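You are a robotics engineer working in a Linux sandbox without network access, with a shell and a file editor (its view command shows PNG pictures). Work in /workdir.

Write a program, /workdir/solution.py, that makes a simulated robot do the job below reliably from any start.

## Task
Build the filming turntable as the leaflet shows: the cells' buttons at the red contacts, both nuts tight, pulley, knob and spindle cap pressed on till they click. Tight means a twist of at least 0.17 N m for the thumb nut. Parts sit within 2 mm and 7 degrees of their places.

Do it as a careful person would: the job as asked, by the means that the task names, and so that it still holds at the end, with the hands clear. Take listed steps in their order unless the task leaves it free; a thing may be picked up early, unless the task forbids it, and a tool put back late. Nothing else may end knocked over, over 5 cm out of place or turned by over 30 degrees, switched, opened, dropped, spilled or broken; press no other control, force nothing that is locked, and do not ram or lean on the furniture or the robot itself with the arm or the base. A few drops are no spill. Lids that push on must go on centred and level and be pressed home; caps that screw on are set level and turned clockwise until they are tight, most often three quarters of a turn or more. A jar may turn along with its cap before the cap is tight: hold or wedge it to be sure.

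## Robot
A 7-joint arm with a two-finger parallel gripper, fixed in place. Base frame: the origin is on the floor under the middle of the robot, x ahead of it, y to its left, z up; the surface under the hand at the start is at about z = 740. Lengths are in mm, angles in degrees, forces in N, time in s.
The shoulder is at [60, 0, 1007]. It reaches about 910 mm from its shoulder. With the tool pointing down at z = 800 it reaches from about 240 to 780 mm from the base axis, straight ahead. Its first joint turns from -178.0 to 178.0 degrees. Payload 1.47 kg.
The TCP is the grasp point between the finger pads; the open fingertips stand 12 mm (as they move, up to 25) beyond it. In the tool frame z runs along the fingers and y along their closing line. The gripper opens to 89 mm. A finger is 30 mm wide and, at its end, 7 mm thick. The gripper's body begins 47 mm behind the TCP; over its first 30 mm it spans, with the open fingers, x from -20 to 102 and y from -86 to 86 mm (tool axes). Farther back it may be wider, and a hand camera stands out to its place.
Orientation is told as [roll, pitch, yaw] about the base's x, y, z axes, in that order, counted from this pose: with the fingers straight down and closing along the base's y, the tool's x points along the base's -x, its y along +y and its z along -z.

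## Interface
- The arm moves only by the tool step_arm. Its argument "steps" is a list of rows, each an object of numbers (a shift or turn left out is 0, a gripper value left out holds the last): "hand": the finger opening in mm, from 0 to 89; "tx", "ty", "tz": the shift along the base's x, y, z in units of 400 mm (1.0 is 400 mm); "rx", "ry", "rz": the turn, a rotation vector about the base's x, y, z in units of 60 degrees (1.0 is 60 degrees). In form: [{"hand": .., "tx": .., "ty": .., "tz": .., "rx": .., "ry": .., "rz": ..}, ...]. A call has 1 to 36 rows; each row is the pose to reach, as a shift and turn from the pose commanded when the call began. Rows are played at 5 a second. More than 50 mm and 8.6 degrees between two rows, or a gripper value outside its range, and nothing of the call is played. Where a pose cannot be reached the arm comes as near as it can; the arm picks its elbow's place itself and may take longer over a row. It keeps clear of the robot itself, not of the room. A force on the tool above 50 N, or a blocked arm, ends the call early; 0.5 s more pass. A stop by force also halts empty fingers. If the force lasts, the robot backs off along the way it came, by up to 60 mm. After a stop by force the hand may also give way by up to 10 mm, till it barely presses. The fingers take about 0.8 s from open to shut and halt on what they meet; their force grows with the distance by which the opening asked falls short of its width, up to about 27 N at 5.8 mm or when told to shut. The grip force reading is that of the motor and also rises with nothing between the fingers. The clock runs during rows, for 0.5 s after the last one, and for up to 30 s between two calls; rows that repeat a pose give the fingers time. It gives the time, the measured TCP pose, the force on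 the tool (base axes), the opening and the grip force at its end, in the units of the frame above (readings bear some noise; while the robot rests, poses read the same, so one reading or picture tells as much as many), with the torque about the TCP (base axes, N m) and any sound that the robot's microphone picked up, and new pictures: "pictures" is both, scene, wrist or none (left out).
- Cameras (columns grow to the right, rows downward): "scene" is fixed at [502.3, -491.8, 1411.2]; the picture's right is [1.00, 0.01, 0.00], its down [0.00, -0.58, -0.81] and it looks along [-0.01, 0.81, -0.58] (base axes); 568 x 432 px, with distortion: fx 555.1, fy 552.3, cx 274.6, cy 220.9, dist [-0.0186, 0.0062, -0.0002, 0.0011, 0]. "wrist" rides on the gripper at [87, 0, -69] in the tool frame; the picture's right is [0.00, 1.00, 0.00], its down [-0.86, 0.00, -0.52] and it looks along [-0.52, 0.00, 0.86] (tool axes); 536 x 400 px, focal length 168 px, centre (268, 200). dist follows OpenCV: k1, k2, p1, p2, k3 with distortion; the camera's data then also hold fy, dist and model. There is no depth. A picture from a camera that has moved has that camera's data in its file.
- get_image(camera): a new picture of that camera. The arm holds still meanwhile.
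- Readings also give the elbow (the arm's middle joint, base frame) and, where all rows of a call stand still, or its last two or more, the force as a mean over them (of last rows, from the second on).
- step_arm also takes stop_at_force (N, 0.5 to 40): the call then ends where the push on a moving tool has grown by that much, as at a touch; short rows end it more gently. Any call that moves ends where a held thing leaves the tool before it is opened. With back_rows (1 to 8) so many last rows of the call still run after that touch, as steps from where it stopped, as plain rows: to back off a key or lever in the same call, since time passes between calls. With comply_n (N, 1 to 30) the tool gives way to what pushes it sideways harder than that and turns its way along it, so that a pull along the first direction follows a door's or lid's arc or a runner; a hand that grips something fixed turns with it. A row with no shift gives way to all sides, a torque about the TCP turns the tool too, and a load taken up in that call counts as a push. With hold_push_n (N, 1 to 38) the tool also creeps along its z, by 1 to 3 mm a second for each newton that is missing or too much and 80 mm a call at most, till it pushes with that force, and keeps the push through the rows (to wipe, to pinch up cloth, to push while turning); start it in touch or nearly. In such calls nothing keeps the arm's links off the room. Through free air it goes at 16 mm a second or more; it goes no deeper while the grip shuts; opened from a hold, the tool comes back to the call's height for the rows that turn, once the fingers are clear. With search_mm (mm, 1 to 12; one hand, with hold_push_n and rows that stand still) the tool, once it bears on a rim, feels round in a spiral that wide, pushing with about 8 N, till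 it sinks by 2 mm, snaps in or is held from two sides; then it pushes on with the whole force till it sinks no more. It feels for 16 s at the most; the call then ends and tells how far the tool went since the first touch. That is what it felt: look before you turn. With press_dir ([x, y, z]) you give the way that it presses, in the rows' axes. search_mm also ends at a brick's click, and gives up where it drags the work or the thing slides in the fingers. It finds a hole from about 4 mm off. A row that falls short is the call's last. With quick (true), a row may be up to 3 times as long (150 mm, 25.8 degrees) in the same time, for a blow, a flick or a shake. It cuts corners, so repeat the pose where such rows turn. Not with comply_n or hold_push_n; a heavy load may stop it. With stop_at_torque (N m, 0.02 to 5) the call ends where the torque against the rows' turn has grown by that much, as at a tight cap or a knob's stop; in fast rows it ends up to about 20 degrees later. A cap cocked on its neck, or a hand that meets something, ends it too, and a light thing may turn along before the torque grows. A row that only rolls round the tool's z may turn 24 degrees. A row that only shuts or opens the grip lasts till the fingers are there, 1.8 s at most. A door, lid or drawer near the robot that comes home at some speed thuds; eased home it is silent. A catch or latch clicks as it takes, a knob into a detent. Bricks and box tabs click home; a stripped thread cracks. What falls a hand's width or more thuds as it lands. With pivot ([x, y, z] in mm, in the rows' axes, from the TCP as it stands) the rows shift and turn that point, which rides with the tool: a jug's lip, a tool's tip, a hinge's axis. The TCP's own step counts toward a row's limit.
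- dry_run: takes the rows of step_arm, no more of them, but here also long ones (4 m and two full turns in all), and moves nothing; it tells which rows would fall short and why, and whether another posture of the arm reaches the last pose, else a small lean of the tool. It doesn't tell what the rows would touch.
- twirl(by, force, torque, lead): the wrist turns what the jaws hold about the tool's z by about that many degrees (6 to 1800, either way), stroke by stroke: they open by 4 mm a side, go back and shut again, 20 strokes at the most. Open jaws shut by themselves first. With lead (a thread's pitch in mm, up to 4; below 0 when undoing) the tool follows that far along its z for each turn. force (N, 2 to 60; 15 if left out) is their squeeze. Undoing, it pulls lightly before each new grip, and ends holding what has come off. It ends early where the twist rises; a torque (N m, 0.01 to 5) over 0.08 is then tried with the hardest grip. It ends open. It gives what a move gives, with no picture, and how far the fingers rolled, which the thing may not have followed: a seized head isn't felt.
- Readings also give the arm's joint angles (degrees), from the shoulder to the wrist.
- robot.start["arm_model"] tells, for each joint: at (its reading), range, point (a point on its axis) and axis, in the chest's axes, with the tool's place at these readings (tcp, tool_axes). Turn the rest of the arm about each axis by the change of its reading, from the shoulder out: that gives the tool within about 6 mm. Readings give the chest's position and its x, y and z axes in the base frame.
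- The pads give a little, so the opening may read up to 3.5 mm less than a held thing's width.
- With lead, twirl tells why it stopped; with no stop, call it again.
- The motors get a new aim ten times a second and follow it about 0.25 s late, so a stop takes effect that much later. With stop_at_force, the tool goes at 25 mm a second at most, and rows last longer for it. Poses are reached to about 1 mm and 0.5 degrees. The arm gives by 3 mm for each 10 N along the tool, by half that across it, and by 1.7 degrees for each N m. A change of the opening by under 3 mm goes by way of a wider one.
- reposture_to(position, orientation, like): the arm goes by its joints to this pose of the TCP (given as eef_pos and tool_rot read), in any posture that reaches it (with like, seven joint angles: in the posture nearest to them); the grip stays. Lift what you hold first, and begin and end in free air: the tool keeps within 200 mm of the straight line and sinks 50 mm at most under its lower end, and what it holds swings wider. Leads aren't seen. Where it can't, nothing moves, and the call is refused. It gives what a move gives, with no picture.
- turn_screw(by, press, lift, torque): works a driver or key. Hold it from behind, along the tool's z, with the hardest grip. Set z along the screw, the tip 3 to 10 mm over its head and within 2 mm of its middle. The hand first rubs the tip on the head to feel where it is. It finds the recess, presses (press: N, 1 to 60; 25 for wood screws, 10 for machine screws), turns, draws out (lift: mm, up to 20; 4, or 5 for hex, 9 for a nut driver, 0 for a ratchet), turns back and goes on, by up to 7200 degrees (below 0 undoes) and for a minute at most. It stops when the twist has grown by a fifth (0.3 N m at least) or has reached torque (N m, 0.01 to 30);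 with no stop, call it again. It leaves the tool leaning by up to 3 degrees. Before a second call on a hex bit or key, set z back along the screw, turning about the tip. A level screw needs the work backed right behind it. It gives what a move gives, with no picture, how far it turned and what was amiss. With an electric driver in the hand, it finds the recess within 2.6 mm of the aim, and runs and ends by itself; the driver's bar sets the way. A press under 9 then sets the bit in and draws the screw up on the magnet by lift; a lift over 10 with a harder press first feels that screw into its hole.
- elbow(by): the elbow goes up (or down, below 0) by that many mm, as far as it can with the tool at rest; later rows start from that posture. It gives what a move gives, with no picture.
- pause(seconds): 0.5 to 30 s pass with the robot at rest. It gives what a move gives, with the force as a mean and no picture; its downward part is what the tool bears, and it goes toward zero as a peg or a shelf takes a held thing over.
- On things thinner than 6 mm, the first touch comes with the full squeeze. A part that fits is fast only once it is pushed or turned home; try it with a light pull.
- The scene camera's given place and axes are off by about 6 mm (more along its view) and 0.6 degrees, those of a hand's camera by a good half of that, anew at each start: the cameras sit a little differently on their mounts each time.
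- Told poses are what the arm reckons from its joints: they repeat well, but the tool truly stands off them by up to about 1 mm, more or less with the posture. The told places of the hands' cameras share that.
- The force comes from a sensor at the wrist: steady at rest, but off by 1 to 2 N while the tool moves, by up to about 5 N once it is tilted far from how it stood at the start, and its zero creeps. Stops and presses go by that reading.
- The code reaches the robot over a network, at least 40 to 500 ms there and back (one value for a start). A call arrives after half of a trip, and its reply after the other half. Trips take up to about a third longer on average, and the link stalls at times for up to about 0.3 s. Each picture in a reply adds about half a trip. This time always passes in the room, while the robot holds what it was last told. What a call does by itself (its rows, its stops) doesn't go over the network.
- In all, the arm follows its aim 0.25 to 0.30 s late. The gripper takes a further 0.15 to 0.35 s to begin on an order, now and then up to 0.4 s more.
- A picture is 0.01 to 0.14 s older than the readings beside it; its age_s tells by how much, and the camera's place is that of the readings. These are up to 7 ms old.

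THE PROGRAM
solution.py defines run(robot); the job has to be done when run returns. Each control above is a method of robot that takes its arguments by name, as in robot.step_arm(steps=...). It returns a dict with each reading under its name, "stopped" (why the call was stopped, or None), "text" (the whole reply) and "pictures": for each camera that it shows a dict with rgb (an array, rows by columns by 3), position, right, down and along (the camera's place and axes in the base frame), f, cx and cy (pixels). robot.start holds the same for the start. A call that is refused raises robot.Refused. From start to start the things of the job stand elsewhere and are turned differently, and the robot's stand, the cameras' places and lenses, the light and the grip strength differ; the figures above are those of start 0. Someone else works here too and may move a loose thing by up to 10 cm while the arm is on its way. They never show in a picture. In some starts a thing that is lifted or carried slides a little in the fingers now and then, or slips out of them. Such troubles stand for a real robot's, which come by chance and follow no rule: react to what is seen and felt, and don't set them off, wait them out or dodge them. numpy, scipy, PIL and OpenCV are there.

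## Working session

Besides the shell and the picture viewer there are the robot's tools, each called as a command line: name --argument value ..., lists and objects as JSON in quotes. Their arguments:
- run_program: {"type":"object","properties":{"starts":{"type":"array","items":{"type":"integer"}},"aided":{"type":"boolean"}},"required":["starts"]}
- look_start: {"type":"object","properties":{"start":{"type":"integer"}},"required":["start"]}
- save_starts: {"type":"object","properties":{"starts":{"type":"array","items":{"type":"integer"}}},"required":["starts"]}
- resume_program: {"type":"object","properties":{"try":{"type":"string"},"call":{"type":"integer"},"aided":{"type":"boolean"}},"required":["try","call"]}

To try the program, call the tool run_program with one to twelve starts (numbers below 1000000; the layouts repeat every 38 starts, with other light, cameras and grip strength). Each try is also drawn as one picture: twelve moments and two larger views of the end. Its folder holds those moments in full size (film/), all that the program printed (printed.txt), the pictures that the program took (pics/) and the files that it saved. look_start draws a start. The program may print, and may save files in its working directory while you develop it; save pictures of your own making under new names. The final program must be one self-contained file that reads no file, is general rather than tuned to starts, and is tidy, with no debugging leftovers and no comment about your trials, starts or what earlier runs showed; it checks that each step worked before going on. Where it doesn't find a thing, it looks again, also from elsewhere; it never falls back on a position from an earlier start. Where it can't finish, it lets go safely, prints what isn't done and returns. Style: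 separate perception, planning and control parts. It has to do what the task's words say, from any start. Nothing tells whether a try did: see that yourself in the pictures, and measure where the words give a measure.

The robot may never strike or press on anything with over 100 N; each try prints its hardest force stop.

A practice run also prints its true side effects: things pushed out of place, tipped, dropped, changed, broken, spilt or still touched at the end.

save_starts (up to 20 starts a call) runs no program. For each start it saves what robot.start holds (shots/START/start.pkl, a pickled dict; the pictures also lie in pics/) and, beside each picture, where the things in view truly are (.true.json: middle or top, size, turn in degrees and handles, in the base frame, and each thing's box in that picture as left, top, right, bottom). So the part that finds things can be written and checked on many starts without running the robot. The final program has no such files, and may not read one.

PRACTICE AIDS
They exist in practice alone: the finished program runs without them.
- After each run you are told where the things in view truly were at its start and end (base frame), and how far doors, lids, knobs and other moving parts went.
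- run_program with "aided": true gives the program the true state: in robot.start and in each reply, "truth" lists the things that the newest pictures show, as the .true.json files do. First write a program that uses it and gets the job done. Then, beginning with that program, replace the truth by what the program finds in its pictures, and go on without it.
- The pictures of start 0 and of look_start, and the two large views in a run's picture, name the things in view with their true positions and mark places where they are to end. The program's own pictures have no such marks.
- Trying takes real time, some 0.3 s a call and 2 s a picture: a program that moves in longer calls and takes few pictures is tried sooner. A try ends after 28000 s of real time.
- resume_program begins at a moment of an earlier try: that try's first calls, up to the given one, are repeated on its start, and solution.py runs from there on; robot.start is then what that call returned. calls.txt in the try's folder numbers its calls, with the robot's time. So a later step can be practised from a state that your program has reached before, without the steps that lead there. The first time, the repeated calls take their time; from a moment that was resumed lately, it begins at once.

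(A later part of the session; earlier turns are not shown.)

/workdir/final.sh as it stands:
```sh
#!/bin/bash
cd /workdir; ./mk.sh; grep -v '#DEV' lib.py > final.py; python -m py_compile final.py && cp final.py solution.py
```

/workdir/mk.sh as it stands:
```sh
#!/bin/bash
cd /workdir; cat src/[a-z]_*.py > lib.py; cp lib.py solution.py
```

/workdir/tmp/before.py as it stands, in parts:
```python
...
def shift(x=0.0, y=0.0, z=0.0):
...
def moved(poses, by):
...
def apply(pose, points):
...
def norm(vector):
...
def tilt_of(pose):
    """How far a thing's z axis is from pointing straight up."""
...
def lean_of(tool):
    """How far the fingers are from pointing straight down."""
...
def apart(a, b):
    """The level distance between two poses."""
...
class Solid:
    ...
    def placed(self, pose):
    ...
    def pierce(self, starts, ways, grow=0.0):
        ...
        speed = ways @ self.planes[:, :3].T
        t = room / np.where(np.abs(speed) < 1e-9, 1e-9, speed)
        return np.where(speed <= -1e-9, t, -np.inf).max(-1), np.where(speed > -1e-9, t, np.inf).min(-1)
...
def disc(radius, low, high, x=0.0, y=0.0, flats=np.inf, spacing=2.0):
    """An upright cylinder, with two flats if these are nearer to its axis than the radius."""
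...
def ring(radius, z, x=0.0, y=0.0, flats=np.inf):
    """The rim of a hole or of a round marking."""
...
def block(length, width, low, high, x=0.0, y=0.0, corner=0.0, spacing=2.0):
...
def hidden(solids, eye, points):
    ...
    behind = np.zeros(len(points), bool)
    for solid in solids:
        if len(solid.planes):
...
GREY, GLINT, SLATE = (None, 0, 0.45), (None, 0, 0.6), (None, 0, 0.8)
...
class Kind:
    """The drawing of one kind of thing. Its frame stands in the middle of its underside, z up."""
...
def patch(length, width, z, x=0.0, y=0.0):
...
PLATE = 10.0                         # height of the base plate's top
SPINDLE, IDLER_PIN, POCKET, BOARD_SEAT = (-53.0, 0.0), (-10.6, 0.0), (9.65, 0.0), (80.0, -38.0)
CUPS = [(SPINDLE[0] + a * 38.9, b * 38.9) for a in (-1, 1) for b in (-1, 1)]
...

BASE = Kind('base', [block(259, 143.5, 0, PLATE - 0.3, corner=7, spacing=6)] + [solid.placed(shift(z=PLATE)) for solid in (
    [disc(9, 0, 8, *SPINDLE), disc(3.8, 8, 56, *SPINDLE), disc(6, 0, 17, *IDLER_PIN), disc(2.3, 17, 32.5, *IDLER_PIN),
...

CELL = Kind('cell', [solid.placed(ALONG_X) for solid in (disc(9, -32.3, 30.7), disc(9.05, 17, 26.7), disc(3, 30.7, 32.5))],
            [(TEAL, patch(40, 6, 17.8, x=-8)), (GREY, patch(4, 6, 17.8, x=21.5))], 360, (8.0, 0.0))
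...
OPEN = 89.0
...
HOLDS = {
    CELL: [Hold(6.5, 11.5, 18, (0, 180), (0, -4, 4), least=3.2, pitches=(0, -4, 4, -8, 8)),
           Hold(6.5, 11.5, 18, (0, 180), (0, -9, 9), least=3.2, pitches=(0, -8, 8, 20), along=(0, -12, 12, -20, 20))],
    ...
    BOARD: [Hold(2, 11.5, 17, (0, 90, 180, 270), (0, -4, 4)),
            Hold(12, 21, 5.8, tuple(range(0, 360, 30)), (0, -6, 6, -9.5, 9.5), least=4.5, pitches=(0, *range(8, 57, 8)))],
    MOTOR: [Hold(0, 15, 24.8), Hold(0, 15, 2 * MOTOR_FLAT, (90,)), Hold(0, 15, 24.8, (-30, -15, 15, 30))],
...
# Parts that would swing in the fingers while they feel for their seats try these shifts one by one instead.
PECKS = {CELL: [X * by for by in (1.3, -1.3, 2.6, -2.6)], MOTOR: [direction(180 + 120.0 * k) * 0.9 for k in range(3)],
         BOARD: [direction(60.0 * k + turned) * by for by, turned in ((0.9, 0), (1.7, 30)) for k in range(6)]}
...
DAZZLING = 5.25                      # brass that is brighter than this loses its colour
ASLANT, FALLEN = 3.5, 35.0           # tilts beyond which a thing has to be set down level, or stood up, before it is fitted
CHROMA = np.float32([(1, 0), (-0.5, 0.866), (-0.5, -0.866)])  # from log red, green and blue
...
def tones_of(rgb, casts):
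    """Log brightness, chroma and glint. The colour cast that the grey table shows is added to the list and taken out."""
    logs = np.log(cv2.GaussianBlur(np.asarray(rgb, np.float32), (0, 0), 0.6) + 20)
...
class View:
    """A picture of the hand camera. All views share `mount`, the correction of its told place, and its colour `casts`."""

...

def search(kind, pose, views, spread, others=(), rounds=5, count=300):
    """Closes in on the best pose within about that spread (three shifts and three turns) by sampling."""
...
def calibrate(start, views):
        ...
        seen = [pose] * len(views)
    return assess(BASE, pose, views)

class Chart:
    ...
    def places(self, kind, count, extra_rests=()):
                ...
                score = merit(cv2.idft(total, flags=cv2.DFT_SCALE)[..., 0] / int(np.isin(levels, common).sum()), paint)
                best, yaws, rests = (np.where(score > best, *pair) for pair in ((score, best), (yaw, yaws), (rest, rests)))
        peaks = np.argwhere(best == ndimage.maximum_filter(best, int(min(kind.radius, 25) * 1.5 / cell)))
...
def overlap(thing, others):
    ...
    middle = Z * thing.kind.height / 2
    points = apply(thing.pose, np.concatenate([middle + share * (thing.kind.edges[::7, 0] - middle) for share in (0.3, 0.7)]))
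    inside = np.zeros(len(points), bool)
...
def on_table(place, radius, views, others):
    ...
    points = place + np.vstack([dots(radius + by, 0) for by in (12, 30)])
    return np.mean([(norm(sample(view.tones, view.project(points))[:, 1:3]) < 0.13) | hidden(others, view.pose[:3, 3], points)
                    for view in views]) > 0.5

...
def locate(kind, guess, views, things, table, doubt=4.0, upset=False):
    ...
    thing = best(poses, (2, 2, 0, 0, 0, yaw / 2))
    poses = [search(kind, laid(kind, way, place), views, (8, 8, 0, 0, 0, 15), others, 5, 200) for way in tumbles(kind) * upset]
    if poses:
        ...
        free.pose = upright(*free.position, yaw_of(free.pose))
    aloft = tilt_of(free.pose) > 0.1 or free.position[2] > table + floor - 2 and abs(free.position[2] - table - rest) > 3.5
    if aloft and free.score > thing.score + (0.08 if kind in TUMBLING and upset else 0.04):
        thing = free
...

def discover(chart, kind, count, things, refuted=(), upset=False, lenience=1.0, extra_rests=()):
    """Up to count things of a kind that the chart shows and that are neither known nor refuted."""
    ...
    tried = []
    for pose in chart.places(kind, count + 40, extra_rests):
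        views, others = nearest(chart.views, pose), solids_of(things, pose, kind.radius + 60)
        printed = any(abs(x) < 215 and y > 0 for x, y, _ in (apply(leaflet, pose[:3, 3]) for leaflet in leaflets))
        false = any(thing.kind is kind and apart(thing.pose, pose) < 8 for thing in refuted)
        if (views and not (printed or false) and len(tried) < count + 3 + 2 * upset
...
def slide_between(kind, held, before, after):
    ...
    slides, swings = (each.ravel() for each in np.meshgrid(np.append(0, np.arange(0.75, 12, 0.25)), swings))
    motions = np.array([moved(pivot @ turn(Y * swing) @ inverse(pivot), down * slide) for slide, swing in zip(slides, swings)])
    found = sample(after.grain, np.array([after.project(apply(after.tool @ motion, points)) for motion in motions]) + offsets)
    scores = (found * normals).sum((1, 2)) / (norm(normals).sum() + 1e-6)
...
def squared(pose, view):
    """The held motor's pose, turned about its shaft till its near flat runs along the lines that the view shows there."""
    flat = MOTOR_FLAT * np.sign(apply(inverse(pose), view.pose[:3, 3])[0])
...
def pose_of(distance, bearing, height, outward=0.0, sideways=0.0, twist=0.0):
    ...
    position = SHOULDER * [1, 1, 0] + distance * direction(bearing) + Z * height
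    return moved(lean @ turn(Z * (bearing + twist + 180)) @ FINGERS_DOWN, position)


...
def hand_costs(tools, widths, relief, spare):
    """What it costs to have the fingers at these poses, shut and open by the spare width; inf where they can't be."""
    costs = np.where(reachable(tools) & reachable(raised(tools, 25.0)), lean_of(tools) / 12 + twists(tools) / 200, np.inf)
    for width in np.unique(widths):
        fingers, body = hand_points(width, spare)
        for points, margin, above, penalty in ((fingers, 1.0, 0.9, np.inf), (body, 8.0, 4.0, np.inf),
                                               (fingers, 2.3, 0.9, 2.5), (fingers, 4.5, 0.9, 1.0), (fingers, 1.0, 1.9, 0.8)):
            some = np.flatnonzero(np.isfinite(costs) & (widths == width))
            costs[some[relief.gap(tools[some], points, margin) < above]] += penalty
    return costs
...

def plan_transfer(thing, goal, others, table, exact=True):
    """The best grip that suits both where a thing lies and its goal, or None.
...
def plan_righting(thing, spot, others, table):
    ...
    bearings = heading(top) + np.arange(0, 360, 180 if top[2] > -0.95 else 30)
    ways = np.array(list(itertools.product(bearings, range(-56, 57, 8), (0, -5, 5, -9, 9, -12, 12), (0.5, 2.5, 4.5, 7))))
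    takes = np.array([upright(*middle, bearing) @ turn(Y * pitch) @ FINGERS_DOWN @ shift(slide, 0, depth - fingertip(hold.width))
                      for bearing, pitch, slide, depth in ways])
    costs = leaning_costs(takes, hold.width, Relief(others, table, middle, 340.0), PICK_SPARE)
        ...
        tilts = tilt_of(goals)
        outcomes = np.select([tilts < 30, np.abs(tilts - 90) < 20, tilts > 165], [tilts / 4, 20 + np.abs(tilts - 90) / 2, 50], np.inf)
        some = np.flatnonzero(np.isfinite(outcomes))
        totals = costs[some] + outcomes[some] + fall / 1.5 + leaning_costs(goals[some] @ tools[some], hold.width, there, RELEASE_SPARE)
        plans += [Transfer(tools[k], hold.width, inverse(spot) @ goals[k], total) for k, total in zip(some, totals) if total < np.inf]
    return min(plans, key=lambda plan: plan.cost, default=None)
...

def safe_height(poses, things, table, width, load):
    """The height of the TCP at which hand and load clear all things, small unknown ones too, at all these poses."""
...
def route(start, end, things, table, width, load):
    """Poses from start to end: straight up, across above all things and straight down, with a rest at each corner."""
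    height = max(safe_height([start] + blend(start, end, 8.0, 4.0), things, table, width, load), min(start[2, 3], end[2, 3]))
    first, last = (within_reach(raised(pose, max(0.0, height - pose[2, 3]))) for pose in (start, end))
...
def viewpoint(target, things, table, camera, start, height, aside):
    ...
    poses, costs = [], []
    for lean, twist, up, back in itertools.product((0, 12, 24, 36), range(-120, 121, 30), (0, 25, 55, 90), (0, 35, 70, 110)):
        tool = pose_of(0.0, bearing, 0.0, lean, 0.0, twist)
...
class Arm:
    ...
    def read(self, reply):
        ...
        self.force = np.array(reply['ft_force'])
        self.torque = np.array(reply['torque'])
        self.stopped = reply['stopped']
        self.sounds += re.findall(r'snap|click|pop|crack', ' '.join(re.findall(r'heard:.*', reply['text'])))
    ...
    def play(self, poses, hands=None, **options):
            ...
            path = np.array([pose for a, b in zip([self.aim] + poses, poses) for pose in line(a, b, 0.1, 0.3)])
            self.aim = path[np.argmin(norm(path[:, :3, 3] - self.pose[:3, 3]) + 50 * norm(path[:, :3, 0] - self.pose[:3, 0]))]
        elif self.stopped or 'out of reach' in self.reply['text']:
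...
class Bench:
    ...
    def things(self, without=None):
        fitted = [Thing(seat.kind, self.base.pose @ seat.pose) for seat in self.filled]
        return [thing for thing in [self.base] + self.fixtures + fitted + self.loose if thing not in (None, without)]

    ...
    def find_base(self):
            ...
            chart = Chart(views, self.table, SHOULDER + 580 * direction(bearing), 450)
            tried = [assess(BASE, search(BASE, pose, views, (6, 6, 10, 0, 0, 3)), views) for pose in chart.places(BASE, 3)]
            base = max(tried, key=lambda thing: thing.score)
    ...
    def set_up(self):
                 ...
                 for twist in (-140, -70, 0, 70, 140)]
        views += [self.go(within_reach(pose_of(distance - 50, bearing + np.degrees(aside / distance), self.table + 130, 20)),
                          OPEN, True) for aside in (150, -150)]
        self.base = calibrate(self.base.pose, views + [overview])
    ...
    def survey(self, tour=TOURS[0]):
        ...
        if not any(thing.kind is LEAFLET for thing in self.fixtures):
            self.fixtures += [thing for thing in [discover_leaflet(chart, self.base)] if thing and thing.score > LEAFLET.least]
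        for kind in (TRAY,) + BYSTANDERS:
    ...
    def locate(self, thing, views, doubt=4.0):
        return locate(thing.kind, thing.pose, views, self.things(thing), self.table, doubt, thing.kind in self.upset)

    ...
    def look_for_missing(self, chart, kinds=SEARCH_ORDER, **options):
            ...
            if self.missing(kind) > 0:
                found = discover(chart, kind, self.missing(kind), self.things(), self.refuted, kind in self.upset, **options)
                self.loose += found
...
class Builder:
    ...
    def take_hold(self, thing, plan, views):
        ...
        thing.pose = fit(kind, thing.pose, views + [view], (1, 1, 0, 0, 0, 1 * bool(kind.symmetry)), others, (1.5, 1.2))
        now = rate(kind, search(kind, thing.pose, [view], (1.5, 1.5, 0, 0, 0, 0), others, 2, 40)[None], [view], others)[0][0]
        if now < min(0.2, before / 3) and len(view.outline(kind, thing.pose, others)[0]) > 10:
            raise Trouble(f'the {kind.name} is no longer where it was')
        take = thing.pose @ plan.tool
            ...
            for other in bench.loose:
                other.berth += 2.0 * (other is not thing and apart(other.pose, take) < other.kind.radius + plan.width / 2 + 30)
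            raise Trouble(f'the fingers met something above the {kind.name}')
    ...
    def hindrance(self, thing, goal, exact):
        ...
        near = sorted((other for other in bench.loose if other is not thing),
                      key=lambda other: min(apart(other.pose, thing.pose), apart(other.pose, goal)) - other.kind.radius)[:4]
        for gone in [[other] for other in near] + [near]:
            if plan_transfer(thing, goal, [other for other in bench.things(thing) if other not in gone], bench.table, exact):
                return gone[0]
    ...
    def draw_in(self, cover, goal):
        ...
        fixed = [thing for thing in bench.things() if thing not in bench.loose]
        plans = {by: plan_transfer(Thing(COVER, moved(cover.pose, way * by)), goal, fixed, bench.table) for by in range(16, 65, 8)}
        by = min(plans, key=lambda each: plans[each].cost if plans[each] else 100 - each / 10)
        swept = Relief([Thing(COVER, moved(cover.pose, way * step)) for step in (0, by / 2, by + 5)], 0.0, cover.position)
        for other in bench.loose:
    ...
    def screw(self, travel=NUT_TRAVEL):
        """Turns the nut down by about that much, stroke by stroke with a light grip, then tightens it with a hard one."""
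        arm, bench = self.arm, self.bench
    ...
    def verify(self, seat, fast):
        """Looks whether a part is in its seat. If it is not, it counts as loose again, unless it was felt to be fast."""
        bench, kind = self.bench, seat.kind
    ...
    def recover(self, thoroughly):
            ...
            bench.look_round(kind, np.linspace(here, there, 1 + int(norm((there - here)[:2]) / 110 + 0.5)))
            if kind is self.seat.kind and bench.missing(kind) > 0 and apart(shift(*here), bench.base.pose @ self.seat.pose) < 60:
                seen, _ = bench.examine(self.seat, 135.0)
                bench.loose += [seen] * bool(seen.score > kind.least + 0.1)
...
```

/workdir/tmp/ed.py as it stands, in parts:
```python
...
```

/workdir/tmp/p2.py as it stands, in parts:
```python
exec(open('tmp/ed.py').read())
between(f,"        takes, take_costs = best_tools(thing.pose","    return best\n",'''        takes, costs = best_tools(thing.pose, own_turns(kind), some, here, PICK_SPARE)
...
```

```bash
cd /workdir; cat > tmp/wrap.py <<'E'
exec(open('tmp/ed.py').read())
def brk(path,line_start,at,indent):
    """break the unique line that starts (stripped) with line_start just before `at`"""
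    L=open(path).read().split('\n'); ks=[k for k,l in enumerate(L) if l.strip().startswith(line_start) and at in l and len(l)>120]
    assert len(ks)==1,(line_start,ks)
    l=L[ks[0]]; i=l.index(at); n=indent if isinstance(indent,int) else l.index(indent)
    L[ks[0]]=l[:i].rstrip()+'\n'+' '*n+l[i:]; open(path,'w').write('\n'.join(L))
brk(c,"BASE = Kind","+ [solid.placed","'base'")
brk(c,"CELL = Kind","for solid in","solid.placed")
brk(c,"Hold(12, 21","pitches=","12, 21")
sub(d,"# tilts beyond which a thing has to be set down level, or stood up, before it is fitted","# tilts beyond which a thing is first set down level, or stood up")
sub(d,"The colour cast that the grey table shows is added to the list and taken out.","The colour cast that the grey table shows is noted and taken out.")
sub(d,"A picture of the hand camera. All views share `mount`, the correction of its told place, and its colour `casts`.","A picture of the hand camera. All views share its colour `casts` and `mount`, the correction of its place.")
brk(d,"best, yaws, rests = (np","for pair in","np.where")
brk(d,"points = apply(thing.pose, np.conc","for share in","middle + share")
brk(d,"return np.mean([(norm","| hidden","(norm(")
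sub(d,"""view.pose[:3, 3], points)
                    for view in views]) > 0.5""","""view.pose[:3, 3], points) for view in views]) > 0.5""")
brk(d,"poses = [search(kind, laid","for way in","search(kind")
sub(d,"""    aloft = tilt_of(free.pose) > 0.1 or free.position[2] > table + floor - 2 and abs(free.position[2] - table - rest) > 3.5
""","""    aloft = (tilt_of(free.pose) > 0.1
             or free.position[2] > table + floor - 2 and abs(free.position[2] - table - rest) > 3.5)
""")
brk(d,"motions = np.array","for slide, swing in","moved(pivot")
brk(d,"found = sample(after","for motion in","after.project")
sub(d,"till its near flat runs along the lines that the view shows there.","till its near flat runs along the lines in the view.")
brk(f,"costs = np.where(reachable","lean_of(tools)","reachable(tools)")
sub(f,"""        for points, margin, above, penalty in ((fingers, 1.0, 0.9, np.inf), (body, 8.0, 4.0, np.inf),
                                               (fingers, 2.3, 0.9, 2.5), (fingers, 4.5, 0.9, 1.0), (fingers, 1.0, 1.9, 0.8)):
""","""        for points, margin, above, penalty in ((fingers, 1.0, 0.9, np.inf), (body, 8.0, 4.0, np.inf),
                                               (fingers, 2.3, 0.9, 2.5), (fingers, 4.5, 0.9, 1.0),
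                                               (fingers, 1.0, 1.9, 0.8)):
""")
brk(f,"ways = np.array(list","(0.5, 2.5","bearings, range")
sub(f,"""@ FINGERS_DOWN @ shift(slide, 0, depth - fingertip(hold.width))
                      for bearing""","""@ FINGERS_DOWN
                      @ shift(slide, 0, depth - fingertip(hold.width)) for bearing""")
brk(f,"outcomes = np.select","[tilts / 4","[tilts < 30")
sub(f,"""        totals = costs[some] + outcomes[some] + fall / 1.5 + leaning_costs(goals[some] @ tools[some], hold.width, there, RELEASE_SPARE)
""","""        totals = (costs[some] + outcomes[some] + fall / 1.5
                  + leaning_costs(goals[some] @ tools[some], hold.width, there, RELEASE_SPARE))
""")
brk(f,"plans += [Transfer","for k, total","Transfer(tools")
brk(f,"height = max(safe_height","min(start[2","safe_height")
brk(f,"for lean, twist, up","(0, 25, 55","(0, 12, 24")
brk(g,"self.aim = path[","+ 50 *","norm(path[:, :3, 3]")
brk(h,"tried = [assess(BASE","for pose in","assess(BASE")
sub(h,"""pose_of(distance - 50, bearing + np.degrees(aside / distance), self.table + 130, 20)),
                          OPEN, True) for aside in (150, -150)]""","""pose_of(distance - 50, bearing + np.degrees(aside / distance),
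                                               self.table + 130, 20)), OPEN, True) for aside in (150, -150)]""")
brk(h,"self.fixtures += [thing for","if thing and","thing for thing")
brk(h,"found = discover(chart","kind in self.upset","chart, kind")
sub(h,"""        now = rate(kind, search(kind, thing.pose, [view], (1.5, 1.5, 0, 0, 0, 0), others, 2, 40)[None], [view], others)[0][0]
""","""        now = rate(kind, search(kind, thing.pose, [view], (1.5, 1.5, 0, 0, 0, 0), others, 2, 40)[None],
                   [view], others)[0][0]
""")
brk(h,"other.berth +=","and apart","other is not")
sub(h,"""                      key=lambda other: min(apart(other.pose, thing.pose), apart(other.pose, goal)) - other.kind.radius)[:4]
""","""                      key=lambda other: min(apart(other.pose, thing.pose), apart(other.pose, goal))
                      - other.kind.radius)[:4]
""")
brk(h,"if plan_transfer(thing, goal, [other","bench.table, exact","thing, goal")
brk(h,"plans = {by:","for by in","by: plan")
brk(h,"swept = Relief","0.0, cover","[Thing")
sub(h,"Turns the nut down by about that much, stroke by stroke with a light grip, then tightens it with a hard one.","Turns the nut down by about that much, in strokes with a light grip, then tightens it with a hard one.")
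sub(h,"Looks whether a part is in its seat. If it is not, it counts as loose again, unless it was felt to be fast.","Looks whether a part is in its seat. If not, it counts as loose again, unless it was felt to be fast.")
sub(h,"""            if kind is self.seat.kind and bench.missing(kind) > 0 and apart(shift(*here), bench.base.pose @ self.seat.pose) < 60:
""","""            if (kind is self.seat.kind and bench.missing(kind) > 0
                    and apart(shift(*here), bench.base.pose @ self.seat.pose) < 60):
""")
sub(g,"        self.torque = np.array(reply['torque'])\n","        self.torque = np.array(reply['torque'])  #DEV\n")
E
python tmp/wrap.py && ./final.sh && python - <<'E'
import ast,difflib
a,b=(ast.unparse(ast.parse(open(p).read())).split('\n') for p in('tmp/before.py','final.py'))
print('\n'.join(l[:150] for l in difflib.unified_diff(a,b,n=0,lineterm='') if l[0] in '+-'))
print(max(len(l) for l in open('final.py').read().split('\n')))
E
awk 'length>120{print FNR": "$0}' final.py; sed -n 60,76p src/c_kit.py
```

```text
--- 
+++ 
-    """Log brightness, chroma and glint. The colour cast that the grey table shows is added to the list and taken out."""
+    """Log brightness, chroma and glint. The colour cast that the grey table shows is noted and taken out."""
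-    """A picture of the hand camera. All views share `mount`, the correction of its told place, and its colour `casts`."""
+    """A picture of the hand camera. All views share its colour `casts` and `mount`, the correction of its place."""
-    """The held motor's pose, turned about its shaft till its near flat runs along the lines that the view shows there."""
+    """The held motor's pose, turned about its shaft till its near flat runs along the lines in the view."""
-        self.torque = np.array(reply['torque'])
-        """Turns the nut down by about that much, stroke by stroke with a light grip, then tightens it with a hard one."""
+        """Turns the nut down by about that much, in strokes with a light grip, then tightens it with a hard one."""
-        """Looks whether a part is in its seat. If it is not, it counts as loose again, unless it was felt to be fast."""
+        """Looks whether a part is in its seat. If not, it counts as loose again, unless it was felt to be fast."""
120
BAYS = [(74.0, 20.1), (74.0, 49.4)]
STANDOFFS = [(BOARD_SEAT[0] + a * 24, BOARD_SEAT[1] + b * 13) for a, b in ((-1, 1), (1, -1), (-1, -1), (1, 1))]
ALONG_X = shift(0, 0, 9) @ turn(Y * 90)

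BASE = Kind('base', [block(259, 143.5, 0, PLATE - 0.3, corner=7, spacing=6)]
            + [solid.placed(shift(z=PLATE)) for solid in (
    [disc(9, 0, 8, *SPINDLE), disc(3.8, 8, 56, *SPINDLE), disc(6, 0, 17, *IDLER_PIN), disc(2.3, 17, 32.5, *IDLER_PIN),
     disc(15.3, 0, 5, *POCKET, flats=12.5), ring(13.1, 5, *POCKET, flats=10.2)]
    + [solid for at in CUPS for solid in (disc(11.7, 0, 24.3, *at), ring(8.65, 24.3, *at))]
    + [solid for at in STUDS for solid in (disc(5.6, 0, 25, *at), disc(2.6, 25, 37, *at))]
    + [disc(3.75, 0, 7.7, *at) for at in STANDOFFS] + [disc(1.3, 7.7, 14.6, *at) for at in STANDOFFS[:2]]
    + [block(1.8, 12, 0, 17.4, x, y) for x in (39.6, 108.3) for _, y in BAYS]
    + [block(6, 3, 0, 13, x, y + side) for x in (50, 98) for _, y in BAYS for side in (-10.8, 10.8)])],
    [(SLATE, patch(200, 110, PLATE))], 360)

TRAY = Kind('tray', [block(170, 200, 0, 8, spacing=4)] + [block(5.5, 26, 8, 17, x, 10) for x in (-15, 15)]
            + [block(8, 43, 8, 17, x, 68.5, spacing=8) for x in (-28, 28)]
```

```bash
cd /workdir; python - <<'E'
exec(open('tmp/ed.py').read())
s=open(c).read()
i=s.index("BASE = Kind('base'"); j=s.index("TRAY = Kind(")
s=s[:i]+"""FITTINGS = ([disc(9, 0, 8, *SPINDLE), disc(3.8, 8, 56, *SPINDLE), disc(6, 0, 17, *IDLER_PIN),
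             disc(2.3, 17, 32.5, *IDLER_PIN), disc(15.3, 0, 5, *POCKET, flats=12.5), ring(13.1, 5, *POCKET, flats=10.2)]
            + [solid for at in CUPS for solid in (disc(11.7, 0, 24.3, *at), ring(8.65, 24.3, *at))]
            + [solid for at in STUDS for solid in (disc(5.6, 0, 25, *at), disc(2.6, 25, 37, *at))]
            + [disc(3.75, 0, 7.7, *at) for at in STANDOFFS] + [disc(1.3, 7.7, 14.6, *at) for at in STANDOFFS[:2]]
            + [block(1.8, 12, 0, 17.4, x, y) for x in (39.6, 108.3) for _, y in BAYS]
            + [block(6, 3, 0, 13, x, y + side) for x in (50, 98) for _, y in BAYS for side in (-10.8, 10.8)])
BASE = Kind('base', [block(259, 143.5, 0, PLATE - 0.3, corner=7, spacing=6)]
            + [solid.placed(shift(z=PLATE)) for solid in FITTINGS], [(SLATE, patch(200, 110, PLATE))], 360)

"""+s[j:]
open(c,'w').write(s)
E
./final.sh; python - <<'E'
import sys,numpy as np; sys.path.insert(0,'tmp')
import before,final
print(np.array_equal(before.BASE.edges,final.BASE.edges), max(map(len,open('final.py').read().split('\n'))))
E
cmp final.py solution.py; cp -r src tmp/src_old8; cp final.py tmp/final_v1.py; md5sum solution.py
```

```text
True 120
07492770b095dec5cc40b673952aeef6  solution.py
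```

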